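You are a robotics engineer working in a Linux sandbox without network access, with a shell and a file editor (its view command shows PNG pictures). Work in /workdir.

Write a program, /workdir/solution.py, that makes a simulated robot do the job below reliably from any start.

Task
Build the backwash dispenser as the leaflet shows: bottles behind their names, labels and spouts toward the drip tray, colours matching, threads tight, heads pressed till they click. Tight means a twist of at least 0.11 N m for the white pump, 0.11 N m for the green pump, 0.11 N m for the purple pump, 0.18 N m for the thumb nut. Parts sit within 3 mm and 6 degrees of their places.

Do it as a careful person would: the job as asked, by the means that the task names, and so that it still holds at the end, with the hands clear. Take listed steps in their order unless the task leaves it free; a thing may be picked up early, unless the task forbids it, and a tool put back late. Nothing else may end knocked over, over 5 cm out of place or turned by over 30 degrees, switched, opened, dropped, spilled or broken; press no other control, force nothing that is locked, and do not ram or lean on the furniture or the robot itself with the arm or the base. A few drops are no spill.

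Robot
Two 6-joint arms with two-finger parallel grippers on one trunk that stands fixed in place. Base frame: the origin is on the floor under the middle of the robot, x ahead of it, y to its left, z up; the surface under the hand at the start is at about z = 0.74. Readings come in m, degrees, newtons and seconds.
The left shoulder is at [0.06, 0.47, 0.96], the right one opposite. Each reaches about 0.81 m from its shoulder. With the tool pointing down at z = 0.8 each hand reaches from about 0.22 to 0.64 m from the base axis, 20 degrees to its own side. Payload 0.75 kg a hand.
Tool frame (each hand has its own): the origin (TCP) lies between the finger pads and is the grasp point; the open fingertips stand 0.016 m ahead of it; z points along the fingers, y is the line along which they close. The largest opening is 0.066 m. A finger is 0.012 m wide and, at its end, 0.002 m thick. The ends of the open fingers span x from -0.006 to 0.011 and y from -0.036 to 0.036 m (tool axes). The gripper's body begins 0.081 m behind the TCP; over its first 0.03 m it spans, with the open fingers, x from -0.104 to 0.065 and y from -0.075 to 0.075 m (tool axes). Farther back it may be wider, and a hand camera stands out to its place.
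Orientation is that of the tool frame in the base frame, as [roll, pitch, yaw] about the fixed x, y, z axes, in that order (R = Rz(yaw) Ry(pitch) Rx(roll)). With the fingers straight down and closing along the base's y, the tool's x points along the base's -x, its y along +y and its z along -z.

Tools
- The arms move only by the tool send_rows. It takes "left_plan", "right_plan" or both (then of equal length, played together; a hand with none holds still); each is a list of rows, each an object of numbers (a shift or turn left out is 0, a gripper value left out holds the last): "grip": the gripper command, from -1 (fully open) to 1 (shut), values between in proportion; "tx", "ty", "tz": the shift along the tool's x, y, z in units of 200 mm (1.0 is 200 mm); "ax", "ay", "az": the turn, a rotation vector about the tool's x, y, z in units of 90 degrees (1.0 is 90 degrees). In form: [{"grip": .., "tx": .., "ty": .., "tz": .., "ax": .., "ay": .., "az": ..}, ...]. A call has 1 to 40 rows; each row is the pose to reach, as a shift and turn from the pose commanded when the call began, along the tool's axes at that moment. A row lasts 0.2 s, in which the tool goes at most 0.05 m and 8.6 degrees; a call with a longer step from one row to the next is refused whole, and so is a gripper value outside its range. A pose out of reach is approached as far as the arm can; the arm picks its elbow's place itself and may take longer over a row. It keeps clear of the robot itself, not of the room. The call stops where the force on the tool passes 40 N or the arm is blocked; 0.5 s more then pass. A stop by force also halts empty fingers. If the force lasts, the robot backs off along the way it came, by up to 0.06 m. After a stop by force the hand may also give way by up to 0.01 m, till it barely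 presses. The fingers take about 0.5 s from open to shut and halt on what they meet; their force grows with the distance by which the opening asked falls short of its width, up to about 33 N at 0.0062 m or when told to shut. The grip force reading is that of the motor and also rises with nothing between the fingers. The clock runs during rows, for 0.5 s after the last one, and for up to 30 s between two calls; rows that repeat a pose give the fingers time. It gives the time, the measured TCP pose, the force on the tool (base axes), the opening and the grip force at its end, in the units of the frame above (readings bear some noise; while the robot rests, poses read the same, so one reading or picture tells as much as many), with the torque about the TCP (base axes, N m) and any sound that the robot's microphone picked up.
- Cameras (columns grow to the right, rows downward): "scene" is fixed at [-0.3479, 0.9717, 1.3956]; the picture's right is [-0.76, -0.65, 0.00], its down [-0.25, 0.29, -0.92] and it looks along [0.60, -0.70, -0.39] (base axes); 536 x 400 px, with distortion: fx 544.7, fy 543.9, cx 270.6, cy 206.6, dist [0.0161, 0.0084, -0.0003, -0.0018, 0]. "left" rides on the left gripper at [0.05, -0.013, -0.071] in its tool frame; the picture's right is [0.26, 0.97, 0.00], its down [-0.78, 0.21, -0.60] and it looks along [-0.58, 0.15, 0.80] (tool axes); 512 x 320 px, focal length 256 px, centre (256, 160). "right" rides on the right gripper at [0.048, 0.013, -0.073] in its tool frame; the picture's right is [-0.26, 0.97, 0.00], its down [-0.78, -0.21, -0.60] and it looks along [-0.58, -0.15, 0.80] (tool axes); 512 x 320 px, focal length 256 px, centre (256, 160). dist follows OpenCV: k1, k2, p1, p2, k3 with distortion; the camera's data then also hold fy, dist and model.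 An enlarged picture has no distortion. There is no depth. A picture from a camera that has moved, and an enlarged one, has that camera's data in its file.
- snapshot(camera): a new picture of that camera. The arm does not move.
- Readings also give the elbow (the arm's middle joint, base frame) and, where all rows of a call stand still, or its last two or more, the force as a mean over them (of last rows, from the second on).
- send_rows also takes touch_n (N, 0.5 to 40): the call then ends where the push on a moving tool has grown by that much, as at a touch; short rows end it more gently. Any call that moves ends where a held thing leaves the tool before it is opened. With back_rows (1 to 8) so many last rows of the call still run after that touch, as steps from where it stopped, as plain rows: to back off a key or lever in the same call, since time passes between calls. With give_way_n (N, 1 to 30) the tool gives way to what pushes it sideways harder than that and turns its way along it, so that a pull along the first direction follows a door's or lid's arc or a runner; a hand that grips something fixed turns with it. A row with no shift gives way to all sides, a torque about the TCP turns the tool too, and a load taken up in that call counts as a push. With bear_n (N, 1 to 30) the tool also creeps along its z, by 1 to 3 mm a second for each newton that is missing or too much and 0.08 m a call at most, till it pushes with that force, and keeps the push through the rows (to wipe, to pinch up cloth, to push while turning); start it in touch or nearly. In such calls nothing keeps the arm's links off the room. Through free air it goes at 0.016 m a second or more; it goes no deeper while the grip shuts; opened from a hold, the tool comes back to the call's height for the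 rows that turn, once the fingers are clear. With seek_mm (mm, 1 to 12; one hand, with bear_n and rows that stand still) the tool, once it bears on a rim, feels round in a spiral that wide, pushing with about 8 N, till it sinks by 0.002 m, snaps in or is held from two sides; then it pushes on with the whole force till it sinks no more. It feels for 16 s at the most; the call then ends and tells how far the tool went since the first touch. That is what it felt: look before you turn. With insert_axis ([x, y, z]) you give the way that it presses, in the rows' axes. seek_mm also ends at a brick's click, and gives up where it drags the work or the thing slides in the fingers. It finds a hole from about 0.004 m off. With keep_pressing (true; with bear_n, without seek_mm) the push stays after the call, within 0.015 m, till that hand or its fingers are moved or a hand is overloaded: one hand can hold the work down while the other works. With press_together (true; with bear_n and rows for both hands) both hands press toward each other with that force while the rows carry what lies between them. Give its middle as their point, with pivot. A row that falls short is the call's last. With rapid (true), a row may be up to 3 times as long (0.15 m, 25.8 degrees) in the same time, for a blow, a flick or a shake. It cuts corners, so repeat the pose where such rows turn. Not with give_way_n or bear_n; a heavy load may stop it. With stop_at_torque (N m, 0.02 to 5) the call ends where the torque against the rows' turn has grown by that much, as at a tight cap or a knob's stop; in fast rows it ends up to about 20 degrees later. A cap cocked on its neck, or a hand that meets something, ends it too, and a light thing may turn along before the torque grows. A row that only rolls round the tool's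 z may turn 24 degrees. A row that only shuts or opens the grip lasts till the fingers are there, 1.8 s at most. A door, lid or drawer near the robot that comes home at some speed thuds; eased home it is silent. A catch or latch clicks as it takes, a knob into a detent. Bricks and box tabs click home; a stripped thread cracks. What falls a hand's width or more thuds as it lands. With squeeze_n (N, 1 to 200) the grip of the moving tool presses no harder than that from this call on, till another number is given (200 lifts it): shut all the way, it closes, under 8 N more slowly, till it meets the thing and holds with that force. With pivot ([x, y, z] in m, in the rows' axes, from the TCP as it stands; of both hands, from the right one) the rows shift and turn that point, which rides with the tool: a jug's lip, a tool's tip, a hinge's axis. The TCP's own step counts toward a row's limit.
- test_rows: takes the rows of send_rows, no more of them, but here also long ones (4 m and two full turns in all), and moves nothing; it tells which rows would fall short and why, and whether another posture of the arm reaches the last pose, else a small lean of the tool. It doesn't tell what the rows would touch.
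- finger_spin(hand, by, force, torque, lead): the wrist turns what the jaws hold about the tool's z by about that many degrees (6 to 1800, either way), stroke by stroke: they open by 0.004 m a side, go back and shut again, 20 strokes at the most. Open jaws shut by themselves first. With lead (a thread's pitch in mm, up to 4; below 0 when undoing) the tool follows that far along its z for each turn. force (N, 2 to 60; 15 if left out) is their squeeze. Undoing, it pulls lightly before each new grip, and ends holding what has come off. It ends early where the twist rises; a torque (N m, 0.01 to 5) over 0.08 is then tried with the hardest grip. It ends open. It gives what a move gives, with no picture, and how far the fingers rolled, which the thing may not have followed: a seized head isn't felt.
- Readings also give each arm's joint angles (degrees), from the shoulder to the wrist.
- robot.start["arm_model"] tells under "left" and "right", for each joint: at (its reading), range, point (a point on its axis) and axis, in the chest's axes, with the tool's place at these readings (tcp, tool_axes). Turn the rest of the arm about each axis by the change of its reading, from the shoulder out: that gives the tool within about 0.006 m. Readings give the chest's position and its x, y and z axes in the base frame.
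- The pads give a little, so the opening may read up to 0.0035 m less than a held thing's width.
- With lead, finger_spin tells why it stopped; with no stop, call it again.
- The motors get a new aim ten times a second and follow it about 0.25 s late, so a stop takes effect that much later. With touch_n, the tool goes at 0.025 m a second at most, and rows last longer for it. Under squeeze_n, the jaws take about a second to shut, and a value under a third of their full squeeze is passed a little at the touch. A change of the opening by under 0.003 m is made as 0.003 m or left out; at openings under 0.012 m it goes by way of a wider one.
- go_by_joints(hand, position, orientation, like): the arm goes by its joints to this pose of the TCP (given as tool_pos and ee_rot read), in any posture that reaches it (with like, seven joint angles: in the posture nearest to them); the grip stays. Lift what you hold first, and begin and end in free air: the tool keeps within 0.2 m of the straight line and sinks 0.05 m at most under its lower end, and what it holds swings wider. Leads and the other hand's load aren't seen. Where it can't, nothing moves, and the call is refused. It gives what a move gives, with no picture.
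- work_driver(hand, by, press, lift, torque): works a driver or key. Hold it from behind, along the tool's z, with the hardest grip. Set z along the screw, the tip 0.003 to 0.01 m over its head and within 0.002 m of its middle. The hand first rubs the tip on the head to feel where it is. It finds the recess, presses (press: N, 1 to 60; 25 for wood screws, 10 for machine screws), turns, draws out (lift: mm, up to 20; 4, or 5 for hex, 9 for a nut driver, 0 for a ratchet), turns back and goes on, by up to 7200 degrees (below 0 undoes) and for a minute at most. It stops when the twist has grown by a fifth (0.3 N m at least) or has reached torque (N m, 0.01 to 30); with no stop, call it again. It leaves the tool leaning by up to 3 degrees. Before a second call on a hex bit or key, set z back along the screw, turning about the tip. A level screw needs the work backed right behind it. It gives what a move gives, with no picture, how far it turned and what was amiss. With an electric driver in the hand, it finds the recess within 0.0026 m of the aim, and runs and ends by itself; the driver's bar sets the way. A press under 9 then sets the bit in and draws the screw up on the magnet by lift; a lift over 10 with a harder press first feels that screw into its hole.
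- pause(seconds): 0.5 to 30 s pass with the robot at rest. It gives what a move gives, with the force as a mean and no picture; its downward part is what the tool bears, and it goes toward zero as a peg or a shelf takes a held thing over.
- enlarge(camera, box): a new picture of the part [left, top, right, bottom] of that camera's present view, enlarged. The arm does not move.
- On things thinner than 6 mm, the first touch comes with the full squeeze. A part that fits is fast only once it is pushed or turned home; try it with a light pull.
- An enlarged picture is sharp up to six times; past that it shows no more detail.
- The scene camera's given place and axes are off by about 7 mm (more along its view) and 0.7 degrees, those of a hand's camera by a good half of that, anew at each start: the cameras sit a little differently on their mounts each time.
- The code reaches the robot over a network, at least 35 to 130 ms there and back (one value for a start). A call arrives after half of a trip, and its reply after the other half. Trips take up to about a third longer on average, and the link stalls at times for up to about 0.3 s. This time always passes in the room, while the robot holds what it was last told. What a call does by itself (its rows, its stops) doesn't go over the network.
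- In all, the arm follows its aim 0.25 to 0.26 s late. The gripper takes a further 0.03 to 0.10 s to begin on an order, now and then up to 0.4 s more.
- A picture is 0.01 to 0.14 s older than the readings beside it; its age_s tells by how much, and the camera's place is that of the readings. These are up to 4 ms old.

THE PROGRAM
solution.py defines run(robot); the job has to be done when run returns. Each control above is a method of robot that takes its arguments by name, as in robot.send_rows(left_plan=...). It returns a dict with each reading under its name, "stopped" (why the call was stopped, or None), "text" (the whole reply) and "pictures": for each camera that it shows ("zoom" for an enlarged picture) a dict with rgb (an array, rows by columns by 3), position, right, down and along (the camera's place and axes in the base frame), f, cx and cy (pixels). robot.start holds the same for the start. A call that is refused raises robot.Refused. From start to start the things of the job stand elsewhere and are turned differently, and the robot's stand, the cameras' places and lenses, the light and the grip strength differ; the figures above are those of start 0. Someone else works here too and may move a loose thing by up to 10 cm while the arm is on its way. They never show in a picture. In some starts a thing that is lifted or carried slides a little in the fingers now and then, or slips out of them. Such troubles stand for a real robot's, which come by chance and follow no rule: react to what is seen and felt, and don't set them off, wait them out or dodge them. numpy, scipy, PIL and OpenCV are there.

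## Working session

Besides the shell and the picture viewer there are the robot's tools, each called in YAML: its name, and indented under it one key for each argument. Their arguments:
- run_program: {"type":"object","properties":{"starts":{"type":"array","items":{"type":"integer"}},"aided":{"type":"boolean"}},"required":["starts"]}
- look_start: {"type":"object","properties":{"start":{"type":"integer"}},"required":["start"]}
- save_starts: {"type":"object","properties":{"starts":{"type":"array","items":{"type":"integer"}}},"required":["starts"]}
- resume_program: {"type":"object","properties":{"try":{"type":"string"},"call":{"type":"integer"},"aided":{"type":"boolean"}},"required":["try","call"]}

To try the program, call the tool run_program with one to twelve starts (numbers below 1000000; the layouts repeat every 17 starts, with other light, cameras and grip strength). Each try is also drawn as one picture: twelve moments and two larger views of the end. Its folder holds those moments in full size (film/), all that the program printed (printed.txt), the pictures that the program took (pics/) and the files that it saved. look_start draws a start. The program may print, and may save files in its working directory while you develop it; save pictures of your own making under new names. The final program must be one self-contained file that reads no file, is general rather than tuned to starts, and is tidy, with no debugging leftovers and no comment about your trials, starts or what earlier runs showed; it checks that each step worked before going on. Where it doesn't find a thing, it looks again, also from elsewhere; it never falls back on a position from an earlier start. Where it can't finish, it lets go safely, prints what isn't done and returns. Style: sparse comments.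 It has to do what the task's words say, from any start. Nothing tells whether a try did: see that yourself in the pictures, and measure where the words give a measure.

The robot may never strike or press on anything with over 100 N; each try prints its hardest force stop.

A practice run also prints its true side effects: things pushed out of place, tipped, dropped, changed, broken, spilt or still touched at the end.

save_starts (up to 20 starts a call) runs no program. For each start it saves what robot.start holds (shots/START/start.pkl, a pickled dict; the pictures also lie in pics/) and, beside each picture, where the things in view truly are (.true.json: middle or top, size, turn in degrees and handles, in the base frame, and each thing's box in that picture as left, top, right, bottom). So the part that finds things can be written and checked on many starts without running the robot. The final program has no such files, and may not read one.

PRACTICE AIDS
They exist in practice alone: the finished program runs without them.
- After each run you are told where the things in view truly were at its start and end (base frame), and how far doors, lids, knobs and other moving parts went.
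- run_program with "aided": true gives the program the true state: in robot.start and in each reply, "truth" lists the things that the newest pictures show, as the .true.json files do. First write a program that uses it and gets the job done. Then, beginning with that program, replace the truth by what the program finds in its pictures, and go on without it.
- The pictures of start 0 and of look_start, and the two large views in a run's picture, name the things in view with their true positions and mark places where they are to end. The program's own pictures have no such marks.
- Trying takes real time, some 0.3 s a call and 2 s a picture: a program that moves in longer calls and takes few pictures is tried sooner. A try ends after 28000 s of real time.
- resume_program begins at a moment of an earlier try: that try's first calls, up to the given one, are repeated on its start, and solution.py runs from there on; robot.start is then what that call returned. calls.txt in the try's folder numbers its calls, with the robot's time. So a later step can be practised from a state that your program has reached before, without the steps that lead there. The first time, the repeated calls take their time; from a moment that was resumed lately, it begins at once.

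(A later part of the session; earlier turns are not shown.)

```bash
cd /workdir && cat src/d_fit.py src/e_arm.py
```

```text
# ---------------------------------------------------------------- fitting shapes to pictures

TONE = np.log(np.arange(256, dtype=np.float32) + 30)


class Picture:
    def __init__(self, data, camera):
        self.rgb = np.array(data['rgb'], np.uint8)
        self.f, self.centre = data['f'], np.array([data['cx'], data['cy']]) - 0.5
        self.size = np.array(self.rgb.shape[1::-1])
        self.camera = camera
        self.tone = cv2.GaussianBlur(TONE[self.rgb], (0, 0), 0.8)
        self.maps, self.tints = {}, None

    def hues(self):
        """Red and blue against green, and green itself, as logarithms."""
        L = np.log(cv2.GaussianBlur(self.rgb.astype(np.float32), (0, 0), 1) + 10)
        return np.dstack([L[..., ::2] - L[..., 1:2], L[..., 1]])

    def classify(self, cast):
        """Sorts the pixels by how their colour differs from that of the table."""
        table = np.r_[cast, np.percentile(self.hues[..., 2], 85)]
        bare = (norm(self.hues[..., :2] - cast) < 0.03) & (self.hues[..., 2] > table[2] - 0.6)
        if bare.sum() > 4000:
            table = np.median(self.hues[bare], axis=0)
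        self.shades = self.hues - table
        r, b, light = np.moveaxis(self.shades, 2, 0)
        grey = (b - r > 0.09) & (b < 0.3) & (r > -0.17) & (b > 0.03)
        self.tints = (WHITE * (grey & (light > -0.3)) | DARK * (grey & (light < -0.15)) | GREEN * ((r < -0.15) & (b < 0.04))
                      | PURPLE * ((b > 0.27) & (r > -0.02)) | BRASS * ((b < -0.35) & (r < 0.27) & (light > -0.9))
                      | WOOD * ((abs(b + 0.26) < 0.15) & (abs(r - 0.15) < 0.08) & (light > -0.8))
                      | AMBER * ((r > np.where(light < -0.6, 0.08, 0.22)) & (b < 0.08) & (b > -1.2 * r - 0.03))
                      | BARE * ((np.hypot(r, b) < 0.045) & (light > -0.7))).astype(np.uint8)

    def at(self, image, X):
        u = np.clip(np.round(self.project(X)), 0, self.size - 1).astype(int)
        return image[u[..., 1], u[..., 0]]

    def shows(self, X, others):
        return self.inside(self.project(X), 4) & ~hidden(self.camera.p, X, others)

    def local(self, X):
        return apply(inv(self.camera.T), X)

    def project(self, X):
        c = self.local(X)
        return c[..., :2] / np.maximum(c[..., 2:], 1e-3) * self.f + self.centre

    def inside(self, u, margin=2):
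        return ((u >= margin) & (u <= self.size - 1 - margin)).all(-1)

    def rays(self, u):
        d = (np.asarray(u, float) - self.centre) / self.f
        return np.concatenate([d, np.ones_like(d[..., :1])], -1) @ self.camera.T[:3, :3].T

    def lift(self, u, z):
        """The points at height z that are seen at the pixels u."""
        d, eye = self.rays(u), self.camera.p
        return eye + d * (z - eye[2]) / np.minimum(d[..., 2:], -1e-3)


def sample(image, u):
    u = u.astype(np.float32)
    return cv2.remap(image, u[..., 0], u[..., 1], cv2.INTER_LINEAR, borderMode=cv2.BORDER_REPLICATE)


def hidden(eye, X, bodies, own=None, grow=0.7 * MM):
    out = np.zeros(len(X), bool)
    length = norm(X - eye)
    d = (X - eye) / length[:, None]
    for body in bodies:
        c = body.middle - eye
        near = ~out & (norm(d * np.clip(d @ c, 0, length)[:, None] - c) < body.shape.radius + grow)
        if near.any() and not (body.eye and norm(body.eye.p - eye) < 0.02):
            W = inv(body.T)
            joined = own is not None and (body is own or body is own.parent)
            out[near] = body.shape.hides(apply(W, eye), apply(W, X[near]), -0.35 * MM if joined else grow)
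    return out


def outline(pic, body, others=(), spacing=5.0, margin=3):
    """The visible edge samples of a body: points, picture normals, polarity, weight, curve."""
    E, T = body.shape.edges, body.T
    K = inv(pic.camera.T) @ T
    c = apply(K, E[:, :3])
    z = np.maximum(c[:, 2:], 1e-3)
    t = E[:, 3:6] @ K[:3, :3].T
    step = (t[:, :2] - c[:, :2] / z * t[:, 2:]) / z * pic.f * MM
    stride = 2 ** np.clip(np.round(np.log2(spacing / (norm(step) + 1e-6))), 0, 5)
    keep = (c[:, 2] > 0.02) & (E[:, 12] % stride == 0)
    E, stride, step = E[keep], stride[keep], step[keep]
    view = unit(inv(K)[:3, 3] - E[:, :3])
    side = unit(np.cross(E[:, 3:6], view))
    facing = (side * unit(E[:, 6:9])).sum(1)
    loose = norm(E[:, 6:9]) == 0
    side *= np.where(loose, np.sign(E[:, 9]), np.sign(facing))[:, None]
    local = E[:, :3] + side * np.abs(E[:, 9:10])
    X = apply(T, local)
    u = pic.project(X)
    n = unit(step[:, ::-1] * (1, -1))
    n *= np.sign(((pic.project(apply(T, local + side * 1e-4)) - u) * n).sum(1))[:, None]
    corner = norm(E[:, 6:9]) > 1.2
    contour = ~corner | (np.abs(facing) > 0.7)
    keep = pic.inside(u, margin) & (contour | (E[:, 9] == 0)) & (np.abs((view * E[:, 3:6]).sum(1)) < 0.96)
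    probe = apply(T, local + unit(E[:, 6:9]) * 0.42 * np.abs(E[:, 9:10]))
    keep[keep] = ~hidden(pic.camera.p, probe[keep], [body], body)
    keep[keep] = ~hidden(pic.camera.p, X[keep], [b for b in others if b is not body], body)
    weight = E[:, 11] * np.where(contour, 1, 0.5) * np.minimum(stride, 8) / 8
    return local[keep], n[keep], (E[:, 10] * contour)[keep], weight[keep], E[keep, 13].astype(int)


def balanced(weight, n):
    """Weights under which the short ends of a long thing count nearly as much as its sides."""
    M = np.linalg.inv((n.T * weight) @ n / weight.sum() + 0.07 * np.eye(2))
    even = weight * ((n @ M) * n).sum(1)
    return even * weight.sum() / even.sum()


def edge_peaks(pic, u, n, pol, reach):
    """Offsets and strengths of the picture's edges along each normal."""
    k = np.arange(-reach - 2, reach + 3)
    line = u[:, None] + n[:, None] * k[:, None]
    along = (n[:, ::-1] * (1.5, -1.5))[:, None]
    tone = sum(sample(pic.tone, line + s * along) for s in (-1, 0, 1)) / 3
    g = (tone[:, 2:] - tone[:, :-2]) / 2
    m = np.sqrt((g * g).mean(2))
    a, b, c = m[:, :-2], m[:, 1:-1], m[:, 2:]
    peak = (b > a) & (b >= c) & (g[:, 1:-1].sum(2) * pol[:, None] >= 0) & pic.inside(line[:, 2:-2], 1)
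    offset = k[2:-2] + np.clip(0.5 * (a - c) / np.minimum(a - 2 * b + c, -1e-9), -0.5, 0.5)
    strength = peak * b * b / (b * b + 0.014 ** 2) * (0.6 + 0.4 * b / (b + 0.05))
    best = np.argsort(-strength * np.exp(-0.5 * (offset / reach) ** 2), axis=1)[:, :6]
    return np.take_along_axis(offset, best, 1), np.take_along_axis(strength, best, 1)


class Track:
    """The edges of one body in one picture, with the picture's edges near them."""

    def __init__(self, pic, body, others, reach):
        self.pic, self.body = pic, body
        self.local, self.n, pol, self.weight, self.curve = outline(pic, body, others)
        if len(self.local):
            X = apply(body.T, self.local)
            self.u = pic.project(X)
            self.scale = pic.f * MM / pic.local(X)[:, 2]
            pixels = int(np.clip(reach * np.median(self.scale), 4, 70))
            self.offset, self.strength = edge_peaks(pic, self.u, self.n, pol, pixels)

    def match(self, blur):
        X = apply(self.body.T, self.local)
        miss = self.offset - ((self.pic.project(X) - self.u) * self.n).sum(1)[:, None]
        sigma = np.hypot(blur * self.scale, 0.6)
        w = self.strength * np.exp(-0.5 * (miss / sigma[:, None]) ** 2)
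        total = w.sum(1) + 1e-9
        return X, (w * miss).sum(1) / total, total / (total + 0.15), sigma, w.max(1)

    def equations(self, nodes, blur):
        """The normal equations, allowing for each edge being drawn a little off as a whole."""
        X, miss, trust, sigma, _ = self.match(blur)
        c = self.pic.local(X)
        g = np.c_[self.n, -(self.n * c[:, :2]).sum(1) / c[:, 2]] * self.pic.f / c[:, 2:]
        g = g @ self.pic.camera.T[:3, :3].T
        J = np.zeros((len(X), 6 * len(nodes)))
        for i, node in enumerate(nodes):
            sign = (node in self.body.chain()) - (node in self.pic.camera.chain())
            if sign:
                J[:, 6 * i:6 * i + 6] = sign * np.c_[g, np.cross(X - node.p, g)] @ reframe(node.T)
        A, w = np.c_[J, miss], 0.4 * trust * self.weight / sigma ** 2 * max(1, blur / 0.4) ** 2
        starts = np.unique(self.curve, return_index=True)[1]
        sums = np.add.reduceat(A * w[:, None], starts)
        slack = np.add.reduceat(w, starts) + 1 / np.hypot(0.15 * self.scale[starts], 0.2) ** 2
        N = (A.T * w) @ A - (sums.T / slack) @ sums
        return N[:-1, :-1], N[:-1, -1]


class Fit:
    """Moves the free nodes (node: prior covariance) till the bodies' edges meet those in the pictures."""

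    def __init__(self, pics, bodies, free, others=(), reach=4.0, priors=None, pairs=None):
        self.nodes = list(free)
        priors = {**{node: node.rel for node in free}, **(priors or {})}
        others = list(dict.fromkeys([*bodies, *others]))
        P = np.zeros((6 * len(free),) * 2)
        for i, node in enumerate(free):
            P[6 * i:6 * i + 6, 6 * i:6 * i + 6] = np.linalg.inv(free[node])
        self.H = P
        for span, blurs in ((reach, np.geomspace(reach / 2, 0.4, 7)), (1.5, (0.4, 0.3, 0.2, 0.2, 0.2))):
            tracks = [Track(pic, body, others, span) for pic, body in pairs or itertools.product(pics, bodies)]
            self.tracks = [t for t in tracks if len(t.local)]
            for blur in blurs if free else ():
                H = P
                b = P @ np.concatenate([twist(inv(node.rel) @ priors[node]) for node in free])
                for track in self.tracks:
                    dH, db = track.equations(self.nodes, blur)
                    H, b = H + dH, b + db
                for node, d in zip(free, np.linalg.solve(H, b).reshape(-1, 6)):
                    node.rel = node.rel @ untwist(d)
                self.H = H
        self.seen, self.found = {}, {}
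        for track in self.tracks:
            hit = np.minimum(track.match(0.35)[4] / 0.4, 1)
            self.seen[track.body] = self.seen.get(track.body, 0) + track.weight.sum()
            self.found[track.body] = self.found.get(track.body, 0) + balanced(track.weight, track.n) @ hit

    def score(self, body):
        """The share of the body's visible edges that the pictures bear out."""
        return self.found.get(body, 0) / (self.seen.get(body, 0) + 1.0)

    def cov(self, node):
        i = 6 * self.nodes.index(node)
        return np.linalg.inv(self.H)[i:i + 6, i:i + 6]


def edge_maps(pic, level):
    """How strongly each place of the reduced picture shows an edge: 16 signed, then 8 unsigned directions."""
    if level not in pic.maps:
        tone = pic.tone
        if level > 1:
            tone = cv2.resize(tone, None, fx=1 / level, fy=1 / level, interpolation=cv2.INTER_AREA)
        g = (cv2.Sobel(tone, cv2.CV_32F, 1, 0) + 1j * cv2.Sobel(tone, cv2.CV_32F, 0, 1)) / 8
        g = np.take_along_axis(g, np.abs(g).argmax(2)[..., None], 2)[..., 0]
        m = np.abs(g) + 1e-9
        strength = m * m / (m * m + 0.025 ** 2) * (0.6 + 0.4 * m / (m + 0.08))
        maps = [strength * np.maximum((g * np.exp(-1j * np.pi * k / 8)).real / m, 0) ** 8 for k in range(16)]
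        maps += [np.maximum(maps[k], maps[k + 8]) for k in range(8)]
        cross = cv2.getStructuringElement(cv2.MORPH_CROSS, (3, 3))
        pic.maps[level] = np.array([cv2.GaussianBlur(cv2.dilate(m.astype(np.float32), cross), (0, 0), 0.7)
                                    for m in maps])
    return pic.maps[level]


def level_for(pic, X, grain):
    """How far to reduce the picture for a pixel to span some mm at X."""
    return 2 ** int(np.clip(np.round(np.log2(grain * pic.f * MM / max(pic.local(X)[2], 0.03) / 1.5)), 0, 4))


def layers(n, pol):
    k = np.round(np.arctan2(n[:, 1], n[:, 0]) * 8 / np.pi).astype(int)
    return np.where(pol == 0, 16 + k % 8, (k + 8 * (pol < 0)) % 16)


def distinct(found, shape, apart, keep):
    best, ends = [], np.array([shape.lo, shape.hi])
    for score, T in sorted(found, key=lambda f: -f[0]):
        if len(best) < keep and all(norm(apply(T, ends) - apply(B, ends)).max() > apart * MM for _, B in best):
            best.append((score, T))
    return best


def sweep(pics, body, poses, shifts, others, keep=4, grain=1.2):
    """Tries each pose with each shift against the edges in several pictures; gives the best."""
    home, found = body.rel, []
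    for body.T in poses:
        total, mass = np.zeros(len(shifts)), 1.0
        for pic in pics:
            level = level_for(pic, body.middle, grain)
            local, n, pol, weight, _ = outline(pic, body, others, 4.0 * level, -8 * level)
            if len(local) > 5:
                maps, u = edge_maps(pic, level), pic.project(apply(body.T, local) + shifts[:, None])
                x, y = np.clip((u + 0.5) // level, 0, np.array(maps.shape[:0:-1]) - 1).astype(int).transpose(2, 0, 1)
                total += np.where(pic.inside(u), maps[layers(n, pol), y, x], 0.4) @ balanced(weight, n)
                mass += weight.sum()
        found += [(total[k] / mass, shift(*shifts[k]) @ body.T) for k in np.argsort(-total)[:12]]
    body.rel = home
    return [T for _, T in distinct(found, body.shape, 3 * grain, keep)]


def search(pic, body, poses, reach, others=(), grain=2.0, keep=4, on_table=True):
    """Slides the body's outline, in each pose, over the picture; gives the best poses with their scores."""
    home, found, middle = body.rel, [], apply(poses[0], body.shape.middle)
    level = level_for(pic, middle, grain)
    R = int(reach * MM * pic.f / max(pic.local(middle)[2], 0.03) / level) + 1
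    maps, painted = edge_maps(pic, level), pic.tints is not None and len(body.tints)
    if painted:
        tints, layer = np.unique(body.tints, return_inverse=True)
        maps = np.r_[maps, [cv2.resize(np.float32(pic.tints & t > 0), maps.shape[:0:-1], interpolation=cv2.INTER_AREA)
                            for t in tints]]
    maps = np.pad(maps, ((0, 0), (2 * R + 2,) * 2, (2 * R + 2,) * 2), constant_values=0.25)
    for T in poses:
        body.T = T
        local, n, pol, weight, _ = outline(pic, body, others, 4.0 * level, -R * level)
        if len(local) < 6:
            continue
        k, weight = layers(n, pol), balanced(weight, n)
        if painted:
            on = pic.inside(pic.project(apply(T, body.shape.spots)), -R * level)
            local, k = np.r_[local, body.shape.spots[on]], np.r_[k, 24 + layer[on]]
            weight = np.r_[weight, np.full(on.sum(), 0.4 * weight.sum() / len(on))]
        u = np.round((pic.project(apply(T, local)) + 0.5) / level - 0.5).astype(int) + R + 2
        total = np.zeros((2 * R + 1,) * 2, np.float32)
        for (x, y), j, w in zip(u, k, weight):
            total += np.float32(w) * maps[j, y:y + 2 * R + 1, x:x + 2 * R + 1]
        total /= weight.sum() + 1.0
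        tops = np.argwhere(total >= ndimage.maximum_filter(total, 5))
        for y, x in tops[np.argsort(-total[tuple(tops.T)])[:keep]]:
            to = pic.project(body.middle) + (np.array([x, y]) - R) * level
            if on_table:
                to = pic.lift(to, body.middle[2])
            else:
                to = pic.camera.p + pic.rays(to) * pic.local(body.middle)[2]
            found.append((total[y, x], shift(*to - body.middle) @ T))
    body.rel = home
    return distinct(found, body.shape, 3 * grain, keep)


# ---------------------------------------------------------------- arms

UPPER, ELBOW_SET, FOREARM, HAND = 0.3, 0.06, 0.3, 0.2
FLANGE = np.array([[0, 0, 1.0], [0, 1, 0], [-1, 0, 0]])
DOWN = frame(np.diag([-1.0, 1, -1]))
PLAY = np.array([0.3, 0.7, 0.33, 0.07, 0.13, 0.22])     # degrees by which friction holds each joint back
STIFF = np.array([200, 220, 200, 200, 200, 20]) * DEG ** 2      # J per square degree
WIDEST = 66


class Trouble(Exception):
    pass


class Slipped(Trouble):
    pass


def pointing(azimuth, tilt, roll=0.0):
    return turn(EZ, azimuth) @ turn(EY, -tilt) @ DOWN @ turn(EZ, roll)


def strain(Q):
    """How awkward postures are; infinite where the arm should not go."""
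    waist, shoulder, elbow, roll, bend, spin = np.moveaxis(Q, -1, 0)
    ok = ((abs(waist) < 85) & (shoulder > -50) & (shoulder < 67) & (elbow > 33) & (elbow < 150)
          & (abs(roll) < 171) & (bend > 9) & (bend < 122) & (abs(spin) < 171))
    excess = [(shoulder - 55) / 7, (62 - elbow) / 14, (elbow - 130) / 12, (abs(roll) - 140) / 16,
              (30 - bend) / 9, (bend - 105) / 9, (abs(spin) - 145) / 13]
    return np.where(ok, (np.maximum(excess, 0) ** 2).sum(0), np.inf)


class Arm:
    def __init__(self, link, name):
        self.link, self.name, self.side = link, name, 1 if name == 'left' else -1
        self.shoulder = np.array([0.06, 0.47 * self.side, 0]) + link.reading['chest position']
        self.errors = np.zeros(9)
        self.fix = np.zeros(6)
        self.hand = Node(np.eye(4))
        self.fingers, self.pinch = Node(np.eye(4), self.hand), Node(np.eye(4), self.hand)
        self.held, self.origin, self.width, self.casts, self.astray = None, None, 0, [], False
        self.update()
        start = link.robot.start['pictures'][name]
        axes = Rotation.from_matrix(np.c_[start['right'], start['down'], start['along']]).as_matrix()
        self.camera = Node(inv(self.read) @ frame(axes, start['position']), self.hand)
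        self.body = Node(np.eye(4), self.hand, hand_shape(None, self.side), self.camera)
        self.command = self.read
        self.bias, self.taut = np.zeros(6), np.zeros(6)
        self.map_view(Picture(start, self.camera))

    def __repr__(self):
        return self.name

    @property
    def load(self):
        return self.pinch.rel @ self.held.rel

    def fk(self, q):
        A = turn(EZ, q[0]) @ turn(EY, q[1])
        F = shift(*self.shoulder) @ A @ shift(ELBOW_SET, 0, UPPER) @ turn(EY, q[2] - 90) @ shift(FOREARM)
        return F @ turn(EX, q[3]) @ turn(EY, q[4]) @ turn(EX, q[5]) @ frame(FLANGE, (HAND, 0, 0))

    def ik(self, T):
        w = T[..., :3, 3] - HAND * T[..., :3, 2] - self.shoulder
        upper, d = np.hypot(UPPER, ELBOW_SET), norm(w)
        waist, rise = np.arctan2(w[..., 1], w[..., 0]), np.arcsin(w[..., 2] / d)
        lift = np.arccos(np.clip((upper ** 2 + d * d - FOREARM ** 2) / (2 * upper * d), -1, 1))
        pitch = np.arccos(np.clip((FOREARM ** 2 + d * d - upper ** 2) / (2 * FOREARM * d), -1, 1)) - rise
        shoulder = np.arctan2(UPPER, ELBOW_SET) - rise - lift
        x, y, z = np.moveaxis(T[..., :3, :3] @ FLANGE.T, (-2, -1), (0, 1))
        x, y = x * np.cos(waist) + y * np.sin(waist), y * np.cos(waist) - x * np.sin(waist)
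        x, z = x * np.cos(pitch) - z * np.sin(pitch), z * np.cos(pitch) + x * np.sin(pitch)
        return np.stack([waist, shoulder, pitch - shoulder + np.pi / 2, np.arctan2(y[0], -z[0]),
                         np.arccos(np.clip(x[0], -1, 1)), np.arctan2(x[1], x[2])], -1) / DEG

    def offsets(self, q, errors=None):
        """How far the joints truly are from their readings."""
        e = self.errors if errors is None else errors
        a = np.moveaxis(q, -1, 0) * DEG
        pitch = a[1] + a[2] - np.pi / 2
        droop = np.cos(pitch) * np.cos(a[4]) * np.cos(a[3]) - np.sin(pitch) * np.sin(a[4])
        return e[:6] + np.stack([0 * pitch, e[6] * (np.sin(a[1] + 0.2) - 0.6), e[7] * (np.cos(pitch) - 0.85),
                                 -e[8] * np.cos(pitch) * np.sin(a[4]) * np.sin(a[3]), e[8] * droop, 0 * pitch], -1)

    def pose(self, q):
        T = self.fk(q + self.offsets(q))
        return frame(rot(self.fix[3:]) @ T[:3, :3], T[:3, 3] + self.fix[:3])

    def joints(self, T):
        """The joint readings at which the hand truly is at T."""
        T = np.array(T)
        T[..., :3, :3] = rot(-self.fix[3:]) @ T[..., :3, :3]
        T[..., :3, 3] -= self.fix[:3]
        q = self.ik(T)
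        return q - self.offsets(q - self.offsets(q))

    def model(self):
        return self.fk(self.q + self.offsets(self.q))

    def trust_sight(self):
        T, M = self.hand.rel, self.model()
        self.fix = np.r_[T[:3, 3] - M[:3, 3], rvec(T[:3, :3] @ M[:3, :3].T)]

    def trust_joints(self):
        self.fix = np.zeros(6)
        self.update()

    def update(self):
        def get(key):
            return np.array(self.link.reading[f'{self.name}_{key}'], float)
        self.read = frame(Rotation.from_euler('xyz', get('ee_rot'), degrees=True).as_matrix(), get('tool_pos'))
        self.q = self.ik(self.read)
        self.flipped = get('joint angles')[5] < 0
        self.gap, self.force, self.torque = get('finger_gap') / MM, get('contact_force'), get('wrist_torque')
        self.hand.rel = self.pose(self.q)
        self.fingers.shape = finger_shape(round(float(self.gap)), 0.8)

    def send(self, poses, gap=None, **options):
        """Plays commanded poses; gives the reason if the robot stopped short."""
        poses = [T for A, B in zip([self.command] + poses, poses) for T in steps(A, B, 48, 8.3)]
        for i in range(0, len(poses), 40):
            rows = [dict(zip(('tx', 'ty', 'tz', 'ax', 'ay', 'az'),
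                             (twist(inv(self.command) @ T) / np.repeat([0.2, np.pi / 2], 3)).round(7).tolist()))
                    for T in poses[i:i + 40]]
            if gap is not None:
                rows[0]['grip'] = float(np.clip(1 - 2 * gap / WIDEST, -1, 1))
            reply = self.link.call('send_rows', **{self.name + '_plan': rows}, **options)
            stopped = reply['stopped']
            self.command = self.read if stopped else poses[i:i + 40][-1]
            if stopped:
                self.taut = np.zeros(6)
            elif 'out of reach' in reply['text']:
                stopped, self.astray, self.command = 'out of reach', True, self.fk(self.q + self.bias + self.taut * PLAY)
            if self.held and gap is None and self.gap < self.width - 4:
                raise Slipped(f'the {self.held} slipped out')
            if stopped:
                return stopped

    def grip(self, gap, squeeze=200, rows=1):
        self.send([self.command] * rows, gap, squeeze_n=squeeze)

    def follow(self, way, speed=1.0, free=True, rest=0, **options):
        """Goes through joint readings, leading each joint by what friction and weight take off it."""
        aims, last = [self.ik(self.command)], self.q
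        learning = min(0.4 + np.abs(way[-1] - last).max() / 15, 1)
        for q in way:
            self.taut = np.clip(self.taut + (q - last) / 0.12, -1, 1)
            aims.append(q + self.bias + self.taut * PLAY)
            last = q
        aims = np.array(aims)
        s = np.linspace(0, len(way), 4 * len(way) + int(np.abs(np.diff(aims, axis=0)).sum() / 3) + 1)

        def at(s):
            return [self.fk(q) for q in np.array([np.interp(s, range(len(aims)), a) for a in aims.T]).T]
        fine = at(s)
        d = np.array([twist(inv(A) @ B) for A, B in zip(fine, fine[1:])])
        time = np.r_[0, np.cumsum(np.maximum(norm(d[:, :3]) / 0.04, norm(d[:, 3:]) / (7.5 * DEG)))]
        n = int(time[-1] / speed) + 1
        pace = np.r_[0.35, 0.7, np.ones(n - 2), 0.7, 0.35] if n > 3 else np.ones(n)
        poses = at(np.interp(np.cumsum(pace) / pace.sum() * time[-1], time, s))
        stopped = self.send(poses[:-1] + [fine[-1]] * (1 + rest), **options)
        if free and not stopped:
            self.bias += learning * (np.clip(aims[-1] - self.q - self.taut * PLAY, -4, 4) - self.bias)
        return stopped

    def relax(self):
        """Takes the strain off whatever the hand holds."""
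        self.taut = np.zeros(6)
        self.follow([self.q], 0.3, free=False)

    def slide(self, T, speed=0.25, **options):
        way = self.joints(steps(self.hand.T, T, 8, 4))
        if np.abs(np.diff(np.vstack([self.q, way]), axis=0)).max() > 45 or way[:, 2].min() < 20:
            raise Trouble(f'the {self.name} arm cannot get there')
        return self.follow(way, speed, **options)

    def miss(self, T, point):
        """What takes the hand to T: the shift of a point of it and a turn, in the room's axes."""
        H = self.hand.T
        return np.r_[apply(T, point) - apply(H, point), rvec(T[:3, :3] @ H[:3, :3].T)]

    def jacobian(self, point):
        return np.array([self.miss(self.pose(self.q + 0.01 * d), point) / 0.01 for d in np.eye(6)]).T

    def edge(self, T, scale, point):
        """One short step toward T that spares joints which would first have to take up their play."""
        miss, J, best = self.miss(T, point) / scale, self.jacobian(point) / scale[:, None], None
        for use in itertools.product((0, 1), repeat=3):
            use = np.r_[use, 1, 1, 1]
            A = J * use
            step = np.linalg.solve(A.T @ A + 0.02 * np.eye(6), A.T @ miss)
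            doubt = use * (0.05 + 0.15 * PLAY * (1 - self.taut * np.sign(step)))
            cost = ((miss - A @ step) ** 2).sum() + ((J * doubt) ** 2).sum()
            if best is None or cost < best[0]:
                best = cost, step
        return self.follow([self.q + best[1]])

    def settle(self, T, scale, point=(0, 0, 0), tries=5):
        for _ in range(tries):
            if np.abs(self.miss(T, point) / scale).max() < 1 or self.edge(T, scale, point):
                break
        return np.abs(self.miss(T, point) / scale).max() < 1

    def sink(self, T, scale, point, step=3 * MM, patience=4):
        """Lowers the hand to T in short steps, keeping it right over T; tells whether nothing held it up."""
        lowest, stalled, bias = np.inf, 0, self.bias.copy()
        while stalled <= patience:
            miss = self.miss(T, point)
            height = -miss[2]
            if height < 0.8 * MM:
                return True
            stalled += 1
            if height < lowest - 0.3 * step:
                lowest, stalled, bias = height, 0, self.bias.copy()
            down = step if np.abs(miss / scale)[:2].max() < 1.5 else 0.4 * step
            if self.edge(shift(z=max(height - down, -MM)) @ T, scale, point):
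                break
        self.bias = bias
        return False

    def wiggle(self, T, point, force, radius=0.0, yaw=0.0, rows=36):
        """Presses straight down while the hand spirals round the upright through T, and comes back to it."""
        J, scale, miss = self.jacobian(point), margins(0.3, (1.5, 1.5, 0.2)), self.miss(T, point) * (1, 1, 0, 1, 1, 1)
        steer = np.linalg.pinv(J / scale[:, None] * (1, 0, 1, 1, 1, 1), 1e-3) / scale
        poses, last = [], self.q
        for k in range(1, rows + 1):
            reach = radius * MM * np.interp(k / rows, (0, 0.85, 1), (0.2, 1, 0))
            d = reach * np.cos(0.7 * k), reach * np.sin(0.7 * k), 0, 0, 0, yaw * DEG * np.sin(k * 4 * np.pi / rows)
            q = self.q + steer @ (miss + d) - J[2] * force * min(k / 3, 1) / STIFF
            self.taut, last = np.clip(self.taut + (q - last) / 0.12, -1, 1), q
            poses.append(self.fk(q + self.bias + self.taut * PLAY))
        return self.send(poses)

    def reset(self, q):
        """Goes by the joints to a known command, with the wrist bent the usual way."""
        T = self.fk(q)
        like = np.insert(q * (-self.side, 1, 1, -self.side, 1, -self.side), 2, 0)
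        self.link.call('go_by_joints', hand=self.name, position=T[:3, 3].tolist(), like=like.tolist(),
                       orientation=Rotation.from_matrix(T[:3, :3]).as_euler('xyz', degrees=True).tolist())
        self.command, self.taut, self.bias, self.astray = T, np.zeros(6), q - self.q, False

    def map_view(self, wide):
        u = np.mgrid[4:wide.size[0]:8, 4:wide.size[1]:8].transpose(1, 2, 0)
        X = self.camera.p + 0.3 * wide.rays(u.reshape(-1, 2))
        free = ~hidden(self.camera.p, X, [self.fingers], grow=1.5 * MM).reshape(u.shape[:2])
        self.view = free & wide.inside(u, 10), wide.f / 8, wide.centre / 8

    def sees(self, c):
        """Whether points, given in the camera's axes, show in the picture past the open fingers."""
        free, f, centre = self.view
        u = np.clip(c[..., :2] / np.maximum(c[..., 2:], 1e-4) * f + centre, 0, np.array(free.shape) - 1).astype(int)
        return free[u[..., 0], u[..., 1]]

    def picture(self, box=None):
        if box is not None:
            reply = self.link.call('enlarge', camera=self.name, box=[int(v) for v in box])
            return Picture(reply['pictures']['zoom'], self.camera)
        wide = Picture(self.link.call('snapshot', camera=self.name)['pictures'][self.name], self.camera)
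        if self.casts:
            wide.classify(np.median(self.casts, axis=0))
        return wide

    def enlarge(self, wide, X, most=4.0):
        """A closer picture of the points X, in a list; none if they fill the wide one."""
        u = np.clip(wide.project(X), 0, wide.size)
        share = max((np.ptp(u, axis=0) / wide.size).max() + 0.06, 1 / most)
        if share > 0.75:
            return []
        half = share * wide.size / 2
        middle = np.clip((u.min(0) + u.max(0)) / 2, half, wide.size - half)
        return [self.picture([*middle - half, *middle + half])]


class Link:
    def __init__(self, robot):
        self.robot, self.reading, self.heard = robot, dict(robot.start), ''
        self.arms = [Arm(self, 'left'), Arm(self, 'right')]

    def call(self, name, **arguments):
        try:
            reply = getattr(self.robot, name)(**arguments)
        except self.robot.Refused as refusal:
            raise Trouble(f'{name} was refused: {refusal}')
        self.reading.update({key: value for key, value in reply.items() if key != 'pictures'})
        self.heard += str(reply.get('heard') or '')
        for arm in self.arms:
            arm.update()
        return reply
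```

```bash
cd /workdir && cat src/f_plan.py src/g_world.py
```

```text
# ---------------------------------------------------------------- planning

PAD = 3.5       # mm from the TCP to the middle of the pads, along the tool's x
LET_GO = 9      # mm by which the fingers open to let go
TRUNK = 0.178, 0.95     # x and z of the robot's own crossbeam
MAKESHIFT = 2   # the cost of a grasp that only serves to fetch a pump


def pinch(point, R, depth):
    return shift(*np.array(point) * MM) @ R @ shift(-PAD * MM, 0, -depth * MM)


@functools.lru_cache
def grasps(kind):
    """Hand poses in the part's frame, the widths held, the openings to come with, and the costs."""
    out = []

    def around(z, width, depth, most, cost=0, spare=18):
        for azimuth, tilt in itertools.product(range(0, 360, 10), np.arange(-most, most + 1, 7.5)):
            out.append((pinch((0, 0, z), pointing(azimuth, tilt), depth), width, width + spare, cost))

    def across(z, width, depth, places, skews=(0,), cost=0):
        for y, azimuth, tilt, skew in itertools.product(both(places), (90, -90), range(-55, 56, 5), both(skews)):
            out.append((pinch((0, y, z), turn(EY, skew) @ pointing(azimuth, tilt), depth), width, width + 16,
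                        (y / 45) ** 2 + (skew / 7) ** 2 + cost))

    def endwise(y, z, width, depth, cost):
        for place, azimuth, tilt in itertools.product(pm(y), (0, 180), range(-50, 51, 5)):
            out.append((pinch((0, place, z), pointing(azimuth, tilt), depth), width, width + 16, cost))

    def both(values):
        return sorted({*values, *np.negative(values)})

    if kind == 'pump':
        around(11, 33.4, 8, 142.5, spare=14)
        for z, width in ((-13, 15), (-50, 5.4), (-70, 5.4), (-88, 5.4)):
            around(z, width, 12, 142.5, MAKESHIFT + abs(z) / 40, spare=14)
        for azimuth, side in itertools.product(range(0, 360, 5), (90, -90)):
            out.append((pinch((0, 0, 9.7), pointing(azimuth, 90, side), 24.5), 19.4, 32, MAKESHIFT))
    elif kind == 'holder':
        for y, z, side, tilt, roll in itertools.product(pm(90.6), (40, 50, 60), pm(1), range(40, 81, 5), (0, 180)):
            out.append((pinch((-12 * side, y, z), pointing(0, tilt * side, roll), 5), 7.4, 26, 0))
    elif kind == 'tray':
        across(13, 46, 10, (0, 25, 50, 75))
        across(16, 46, 11, (0, 25), cost=1.5)
        endwise(103.7, 12, 2.5, 11, 4)
    elif kind == 'grid':
        across(23, 14, 8, (35,))
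        endwise(35, 23, 24, 8, 1.5)
    elif kind == 'bar':
        across(4, 42, 6, (0, 35, 52), (0, 5, 10))
        across(5.8, 42, 13, (0, 35, 52), cost=1)
    else:
        around(*dict(bottle=(112, 24.6, 4, 75), nut=(12, 27, 9, 60), head=(13, 25.6, 8, 60))[kind])
    return [np.array(column) for column in zip(*out)]


def tilt_of(T):
    return np.arccos(np.clip(T[..., 2, 2], -1, 1)) / DEG


class Space:
    """The things that a hand has to keep clear of."""

    def __init__(self, bodies, bounds, floor=TABLE):
        self.X = np.vstack([apply(b.T, b.shape.points) for b in bodies]).astype(np.float32)
        self.X = self.X[self.X[:, 2] > TABLE + 3 * MM]
        self.bounds, self.floor, self.known = bounds, floor, {}

    def room(self, shape, T, far=0.03):
        """The shape's distance from things and walls, and its height over the table, in mm."""
        C = apply(T, shape.corners)
        lo, hi = C.min(0), C.max(0)
        X = self.X[self.X[:, 2] > lo[2] - far]
        X = (X[((X > lo - far) & (X < hi + far)).all(1)] - T[:3, 3]) @ T[:3, :3]
        X = X[((X > shape.lo - far) & (X < shape.hi + far)).all(1)]
        walls = lo[1] - self.bounds[0], self.bounds[1] - hi[1], max(lo[::2] - TRUNK)
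        d = min(shape.distance(X).min() if len(X) else far, far, *walls)
        return d / MM, (lo[2] - self.floor) / MM

    def hand_room(self, arm, T, gap):
        key = (arm.side, gap, (T[:3] * 2000).round().astype(int).tobytes())
            things, table = self.room(hand_shape(gap, arm.side), T)
            self.known[key] = min(things, table + 3)

    def way_out(self, arm, T, gap, length=0.055):
        """The cost of the best straight way between T and free air, and its far end."""
        best = np.inf, None
        here = self.hand_room(arm, T, gap)
        for up in (0.0, 1.0, 5.0) if here > 1 else ():
            way = [shift(*unit(up * EZ - T[:3, 2]) * length * s) @ T for s in (0.15, 0.35, 0.65, 1)]
            cost = strain(arm.joints(way)).max() / 2 + 0.02 * up
            if cost < best[0]:
                room = min(here, *[self.hand_room(arm, W, gap) - 1.5 * i for i, W in enumerate(way)])
                cost += (max(8 - room, 0) / 3.5) ** 2 + max(3.5 - room, 0) ** 2 if room > 1 else np.inf
                if cost < best[0]:
                    best = cost, way[-1]
                if room >= min(here, 8):
                    break
        return best

    def travel_room(self, arm, q, gap):
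        T = arm.pose(q)
        room = np.array(self.room(hand_shape(gap, arm.side), T))
        return np.minimum(room, self.room(arm.held.shape, T @ arm.load)) if arm.held else room

    def ways(self, arm, goal):
        """Ever more roundabout ways to the goal."""
        def raised(q, height):
            T = arm.pose(q)
            inward = unit((arm.shoulder - T[:3, 3]) * (1, 1, 0))
            Q = arm.joints([shift(*height * EZ + back * inward) @ T for back in (0, 0.03, 0.06, 0.1, 0.15)])
            cost = strain(Q) + 0.3 * np.arange(5) + np.abs(Q - q).max(1) / 60
            return Q[cost.argmin()] if cost.min() < np.inf else q - (0, 110 * height, 0, 0, 0, 0)
        yield [goal]
        heights = np.array([arm.pose(q)[2, 3] for q in (arm.q, goal)])
        for height in (0.04, 0.08, 0.13, 0.2):
            yield [raised((arm.q + goal) / 2, height), goal]
            a, b = map(raised, (arm.q, goal), heights.max() + height - 0.04 - heights)
            yield [a, b, goal]
            yield [a, raised((a + b) / 2, 0.06), b, goal]
        chance = np.random.default_rng(0)
        for _ in range(200):
            a, b = [raised(q, chance.uniform(0.02, 0.2)) + chance.normal(0, 3, 6) for q in (arm.q, goal)]
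            middle = (a + b) / 2 + chance.normal(0, (10, 15, 15, 30, 25, 30))
            if strain(np.array([a, middle, b])).max() < np.inf:
                yield [a, middle, b, goal]

    def levelled(self, arm, way):
        """The way, changed so that an open bottle stays nearly upright on it."""
        def level(q):
            T = arm.pose(q)
            up = (T @ arm.load)[:3, 2]
            return arm.joints(about(T[:3, 3], turn(unit(np.cross(up, EZ)), max(angle(up, EZ) - 12, 0))) @ T)
        return [level(q) for a, b in zip([arm.q] + way, way) for q in np.linspace(a, b, 6)[1:]][:-1] + way[-1:]

    def route(self, arm, goal, gap):
        """Joint postures that lead from where the arm is to the goal through free air."""
        ends = [(arm.pose(q)[:3, 3], self.travel_room(arm, q, gap) - 2) for q in (arm.q, goal)]
        upright = arm.held and arm.held.kind == 'bottle'

        def clear(a, b, wanted):
            n = int(np.abs((b - a) / (1.5, 1.5, 2, 4, 4, 6)).max()) + 1
            for s in sorted(range(1, n + 1), key=lambda i: -(i & -i)):
                q = a + (b - a) * s / n
                T = arm.pose(q)
                need = np.min([room + norm(T[:3, 3] - p) / 0.125 * wanted for p, room in ends], axis=0)
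                if (self.travel_room(arm, q, gap) < np.minimum(need, wanted)).any():
                    return False
                if upright and (tilt_of(T @ arm.load) > tilt_of(arm.held.T) + 30 or q[4] < 8 or np.abs(q).max() > 175):
                    return False
            return True
        for wanted in (25, 8):
            for way in self.ways(arm, goal):
                way = self.levelled(arm, way) if upright else way
                if all(clear(a, b, wanted) for a, b in zip([arm.q] + way, way)):
                    return way
        raise Trouble(f'the {arm.name} arm finds no free way')


class Move:
    def __init__(self, cost, arm, grasp, width, gap, goal):
        self.cost, self.arm, self.grasp, self.width, self.gap, self.goal = cost, arm, grasp, width, gap, goal
        self.then = None


@functools.lru_cache
def usable_grasps(kind):
    def clear(G, width, gap, _):
        X = apply(inv(G), SHAPES[kind].points)
        return (hand_shape(int(gap), 1).distance(X).min() > 0.8 * MM
                and finger_shape(round(width + 4)).distance(X).min() > 0.5 * MM)
    ok = np.array([clear(*grasp) for grasp in zip(*grasps(kind))])
    return [column[ok] for column in grasps(kind)]


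class Planner:
    """Chooses arms and grasps that take a part to one of its goal poses, by way of the table if need be."""

    def __init__(self, arms, part, space):
        self.arms, self.part, self.space = arms, part, space
        self.G, self.width, self.gap, self.cost = usable_grasps(part.kind)

    def reach(self, arm, poses, rise):
        """Cost of each grasp at each pose, and up to some height over it, for the arm alone."""
        H = np.array(poses)[:, None] @ self.G
        lean = 180 - tilt_of(H)
        cost = (lean / 50) ** 2 + (H[..., 2, 1] / 0.35) ** 2
        corners = np.array([(-97, 0, -84), (67, 0, -79), (0, 77, -73), (0, -77, -73)]) * MM
        ok = (lean < 95) & (np.abs(H[..., 2, 1]) < 0.65) & ((H[..., 2, :3] @ corners.T).min(-1) + H[..., 2, 3] > TABLE)
        ok &= H[..., 2, 3] + 0.0156 * H[..., 2, 2] - np.abs(H[..., 2, 1]) * self.gap * MM / 2 > TABLE
        if self.part.kind == 'pump' and tilt_of(poses[0]) < 30:
            ok &= (self.cost < MAKESHIFT) & (lean > 25)
        Q = arm.joints([shift(z=s * rise) @ H[ok] for s in (0, 0.5, 1)])
        cost[~ok] = np.inf
        cost[ok] += strain(Q).max(0) + np.where(np.ptp(Q, axis=0).max(1) < 70, 0, np.inf)
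        return cost

    def crowding(self, arm, pose, i, leaving=False):
        return self.space.way_out(arm, pose @ self.G[i], int(self.width[i] + LET_GO if leaving else self.gap[i]))[0]

    def table(self, starts, goals, rise):
        """Lower bounds on the cost, by arm, start, goal and grasp."""
        return np.array([self.reach(arm, starts, 0.04)[:, None] + self.reach(arm, goals, rise) + self.cost
                         for arm in self.arms])

    def easiest(self, poses, rise=0.04):
        """The least cost of having the hand on the part in one of these poses, and the hand's body there."""
        bound, best = np.array([self.reach(arm, poses, rise) + self.cost for arm in self.arms]), (np.inf, None)
        for k in np.argsort(bound, axis=None)[:1500]:
            a, g, i = np.unravel_index(k, bound.shape)
            if bound[a, g, i] >= best[0] - 0.2:
                break
            hand = Node(poses[g] @ self.G[i], None, hand_shape(int(self.gap[i]), self.arms[a].side))
            best = min(best, (bound[a, g, i] + self.crowding(self.arms[a], poses[g], i), hand), key=lambda b: b[0])
        return best

    def direct(self, start, goals, rise, limit=np.inf, extra=0.0):
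        bound = self.table([start], goals, rise)[:, 0] + np.reshape(extra, (-1, 1))
        best = None
        for k in np.argsort(bound, axis=None)[:3000]:
            a, g, i = np.unravel_index(k, bound.shape)
            cost = bound[a, g, i]
            if cost >= limit:
                break
            cost += self.crowding(self.arms[a], start, i)
            if cost < limit:
                cost += self.crowding(self.arms[a], goals[g], i, True)
            if cost < limit:
                best, limit = Move(cost, self.arms[a], self.G[i], self.width[i], int(self.gap[i]), goals[g]), cost - 0.2
        return best

    def along(self, start, way):
        """A grasp that serves all along a way, whose first pose is its end."""
        poses, best = [start] + way, None
        for arm in self.arms:
            bound = self.reach(arm, poses, 0).max(0)
            for i in np.flatnonzero(bound < np.inf):
                cost = bound[i] + max(self.crowding(arm, T, i) for T in poses)
                if cost < (best.cost if best else np.inf):
                    best = Move(cost, arm, self.G[i], self.width[i], int(self.gap[i]), way[0])
        return best

    def relay(self, start, stops, extra, goals, rise, limit=np.inf):
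        """The first of two moves, to the best of the stops on the table."""
        drops = [shift(z=5 * MM * (self.part.kind == 'bar')) @ T for T in stops]
        at_stop = [np.array([self.reach(arm, poses, 0.04) for arm in self.arms]) for poses in (drops, stops)]
        ends = [np.array([self.reach(arm, poses, height).min(0) + self.cost for arm in self.arms])
                for poses, height in (([start], 0.04), (goals, rise))]
        for (a, arm), i in itertools.product(enumerate(self.arms), range(len(self.G))):
            if ends[0][a, i] < np.inf:
                ends[0][a, i] += self.crowding(arm, start, i)
        first, second = [(at + end[:, None]).min((0, 2)) for at, end in zip(at_stop, ends)]
        bound, best = first + second + extra, None
        for tried, k in enumerate(np.argsort(bound)[:150]):
            if bound[k] >= limit or (best and tried > 25):
                break
            there = self.direct(start, [drops[k]], 0.04, limit - extra[k] - second[k])
            on = there and self.direct(stops[k], goals, rise, limit - extra[k] - there.cost)
            if on:
                best, best.then, best.goal = there, on, stops[k]
                best.cost += on.cost + extra[k]
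                limit = best.cost - 0.2
        return best


# ---------------------------------------------------------------- getting about and getting one's bearings

SIGHT_LINES = np.array([pointing(azimuth, slant, roll) for slant in (0, 15, 30, 45, 60)
                        for azimuth in range(0, 360, 30 if slant else 360) for roll in range(0, 360, 30)])
ERROR_MODES = np.c_[np.diag([0.3, 0.35, 0.35, 0.5, 0.5, 0.5, 0.5, 0.7, 0.3]), [-1.0, 0, 0, 2.8, 0, 0, 0, 0, 0],
                    [0, 0.85, -1.3, 0, 1.7, 0, 0, 0, 0], [0, 0, 0, 0, 0, 2.4, 0, 0, 0]]


def whitener(cov):
    return np.linalg.inv(np.linalg.cholesky(cov))


class Bearings:
    """Knows where the hands truly are and moves them through free air."""

    def __init__(self, robot):
        self.link = Link(robot)
        self.arms = self.link.arms
        self.stand = Part('stand', shift(0.55, 0, TABLE))
        self.leaflet = Part('leaflet', shift(0.63, 0, TABLE))
        self.leaflet.attach(self.stand)
        self.things, self.sightings = [self.stand, self.leaflet], []
        self.floor, self.bounds = TABLE + 0.13, (-0.55, 0.7)
        self.parked, self.chance, self.leaflet_seen = [], np.random.default_rng(0), 10

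    def other(self, arm):
        return self.arms[arm is self.arms[0]]

    def bodies(self, *without):
        return [b for b in self.things if b not in without] + [b for arm in self.arms for b in (arm.fingers, arm.body)]

    def space(self, *without, arm=None):
        bodies = [b for b in self.things if b not in without and not (arm and b is arm.held)]
        return Space(bodies + ([self.other(arm).body, self.other(arm).fingers] if arm else []), self.bounds, self.floor)

    def go(self, arm, q, speed=1.0):
        other = self.other(arm)
        if other not in self.parked:
            self.travel(other, self.parking(other))
        self.parked = [other]
        self.travel(arm, q, speed)

    def parking(self, arm):
        return arm.ik(shift(0.3, 0.39 * arm.side, 1.12) @ pointing(-18 * arm.side, 10))

    def travel(self, arm, q, speed=1.0):
        if q is None:
            raise Trouble(f'the {arm} arm finds no place to look from')
        if arm.astray or arm.flipped:
            arm.reset(self.parking(arm) if arm.flipped else arm.q)
        arm.trust_joints()
        stopped = arm.follow(self.space(arm=arm).route(arm, q, round(float(arm.gap))), speed)
        if stopped:
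            raise Trouble(f'the {arm} arm was stopped on its way: {stopped}')

    def vantage(self, arm, X, weights, targets, distances, others, near=0.33, wish=None):
        """The share of the weighted points that the arm's camera can see at best, and the posture for it."""
        eye = arm.camera.rel[:3, 3]
        sight = shift(*eye) @ align(EZ, (0.004, 0, 0.016) - eye)
        H = np.vstack([shift(*t) @ SIGHT_LINES @ shift(z=-d) @ inv(sight) for t in targets for d in distances])
        Q = arm.joints(H)
        keep = (strain(Q) < 4) & (H[:, 2, 3] > self.floor + 0.04)
        H, Q = H[keep], Q[keep]
        C = H @ arm.camera.rel
        c = (X - C[:, None, :3, 3]) @ C[:, :3, :3]
        gain = arm.sees(c) * np.minimum(near / norm(c), 1) ** 2 * weights
        gain *= np.exp(-0.05 * strain(Q) - np.abs(Q - arm.q).max(1) / 1500)[:, None]
        if wish:
            gain *= wish(Q, C)[:, None]
        best, space, bound = (0, None), self.space(arm=arm), gain.sum(1)
        for k in np.argsort(-bound)[:400]:
            if bound[k] <= 1.03 * best[0]:
                break
            if space.travel_room(arm, Q[k], WIDEST).min() > 20:
                best = max(best, (gain[k] @ ~hidden(C[k, :3, 3], X, others), Q[k]), key=lambda b: b[0])
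        return best

    def fit_camera(self, arm):
        """Finds how the camera sits on the hand, from the fingers' outlines."""
        given, pairs = {arm.camera: arm.camera.rel}, []
        for gap in (14, 40, WIDEST):
            arm.grip(gap)
            pairs.append((arm.picture(), Node(np.eye(4), arm.hand, finger_shape(round(float(arm.gap), 1)))))
        wide, fingers = pairs[-1]
        T = search(wide, fingers, [arm.hand.T @ shift(z=z * MM) for z in range(-9, 10, 3)], 14, on_table=False)[0][1]
        arm.camera.rel = inv(T) @ arm.camera.T
        for reach in (8, 5, 3):
            fit = Fit([], [], {arm.camera: spread(3.5, 0.3)}, (), reach, given, pairs)
        arm.map_view(wide)
        return np.mean([fit.score(body) for _, body in pairs])

    def sight_stand(self, arm, wide, reach):
        probe, best = Node(self.stand.T, None, self.stand.shape), (0, None)
        steps = np.arange(-reach, reach + 1, 60) * MM
        poses = [self.stand.T @ flat(x, y, 0, yaw) for x in steps for y in steps for yaw in range(-20, 21, 4)]
        for _, probe.rel in search(wide, probe, poses, 60, [arm.fingers], 7):
            for span in (18, 10, 5):
                fit = Fit([wide], [probe], {probe: spread(20, 5)}, [arm.fingers], span)
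            best = max(best, (fit.score(probe), probe.T), key=lambda b: b[0])
            if best[0] > 0.82:
                break
        if best[0] < 0.68:
            return False
        probe.T = best[1]
        pics = [wide] + arm.enlarge(wide, apply(probe.T, probe.shape.corners))
        fit = Fit(pics, [probe], {arm.hand: spread(20, 5)}, [arm.fingers], 2.5)
        self.sightings.append((arm, arm.q, inv(probe.T) @ arm.hand.T, whitener(fit.cov(arm.hand) + spread(1, 0.2))))
        around = apply(probe.T, [(x, y, 0) for x in np.arange(-0.2, 0.1, 0.03) for y in np.arange(-0.3, 0.3, 0.03)])
        arm.casts += wide.at(wide.hues[..., :2], around[wide.shows(around, [probe, arm.fingers])]).tolist()
        self.solve_joints()
        return True

    def sight_leaflet(self, arm, wide):
        probe, others = Node(np.eye(4), None, self.leaflet.shape), [arm.fingers, self.stand]
        poses = [self.stand.T @ flat(x, y, 0, yaw) for x in (0.12, 0.18, 0.24) for y in np.arange(-0.18, 0.19, 0.06)
                 for yaw in range(-12, 13, 6)]
        for _, probe.T in search(wide, probe, poses, 35, others, 6, 2):
            for span in (16, 8, 4):
                fit = Fit([wide], [probe], {probe: spread((20, 20, 2), (0.3, 0.3, 3))}, others, span)
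            seen = fit.seen.get(probe, 0) * fit.score(probe) ** 6
            if seen > self.leaflet_seen and fit.cov(probe)[1, 1] < (4 * MM) ** 2:
                self.leaflet_seen, self.leaflet.T = seen, probe.T

    def solve_joints(self):
        """Fits the stand's place and both arms' joint errors to the sightings of the stand."""
        prior = whitener(ERROR_MODES @ ERROR_MODES.T)

        def residuals(x):
            S, errors = flat(*x[:2] * MM, TABLE, x[2]), dict(zip(self.arms, x[3:].reshape(2, -1)))
            return np.concatenate([prior @ e for e in errors.values()] + [
                W @ twist(inv(S @ H) @ arm.fk(q + arm.offsets(q, errors[arm]))) for arm, q, H, W in self.sightings])
        x = np.r_[self.stand.p[:2] / MM, yaw_of(self.stand.T), self.arms[0].errors, self.arms[1].errors]
        x = least_squares(residuals, x, loss='soft_l1', f_scale=2.5, ftol=1e-4).x
        misfit = norm(residuals(x)[18:].reshape(-1, 6))
        if len(misfit) > 3 and misfit.max() > 8:
            del self.sightings[misfit.argmax()]
            return self.solve_joints()
        self.stand.T = flat(*x[:2] * MM, TABLE, x[2])
        for arm, errors in zip(self.arms, x[3:].reshape(2, -1)):
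            arm.errors = errors
            arm.trust_joints()

    def calibrate(self):
        X = self.stand.shape.edges[::25, :3]
        for arm in self.arms:
            been, camera = [], 0

            def novelty(Q, C):
                apart = np.min([norm((Q - q) * (2, 2, 1, 1, 1, 1)) for q in been] + [np.full(len(Q), 150)], axis=0)
                return (apart + 30) * (C[:, 2, 3] > TABLE + 0.26) * (1 if self.sightings else C[:, 2, 3] - TABLE)
            while sum(s[0] is arm for s in self.sightings) < 5:
                if len(been) == 12:
                    raise Trouble(f'the {arm} camera does not find the stand')
                distances = (0.3, 0.36) if self.sightings else (0.4,)
                been.append(self.vantage(arm, apply(self.stand.T, X), 1, [self.stand.p], distances, (), 0.4, novelty)[1])
                if camera < 0.6:
                    self.go(arm, self.parking(arm) + (0, 5 * len(been), -5 * len(been), 0, 0, 0))
                    arm.reset(arm.q)
                    camera = self.fit_camera(arm)
                self.go(arm, been[-1])
                wide = arm.picture()
                if self.sight_stand(arm, wide, 30 if self.sightings else 120) and self.leaflet_seen < 50:
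                    self.sight_leaflet(arm, wide)
        self.leaflet.attach(None)
```

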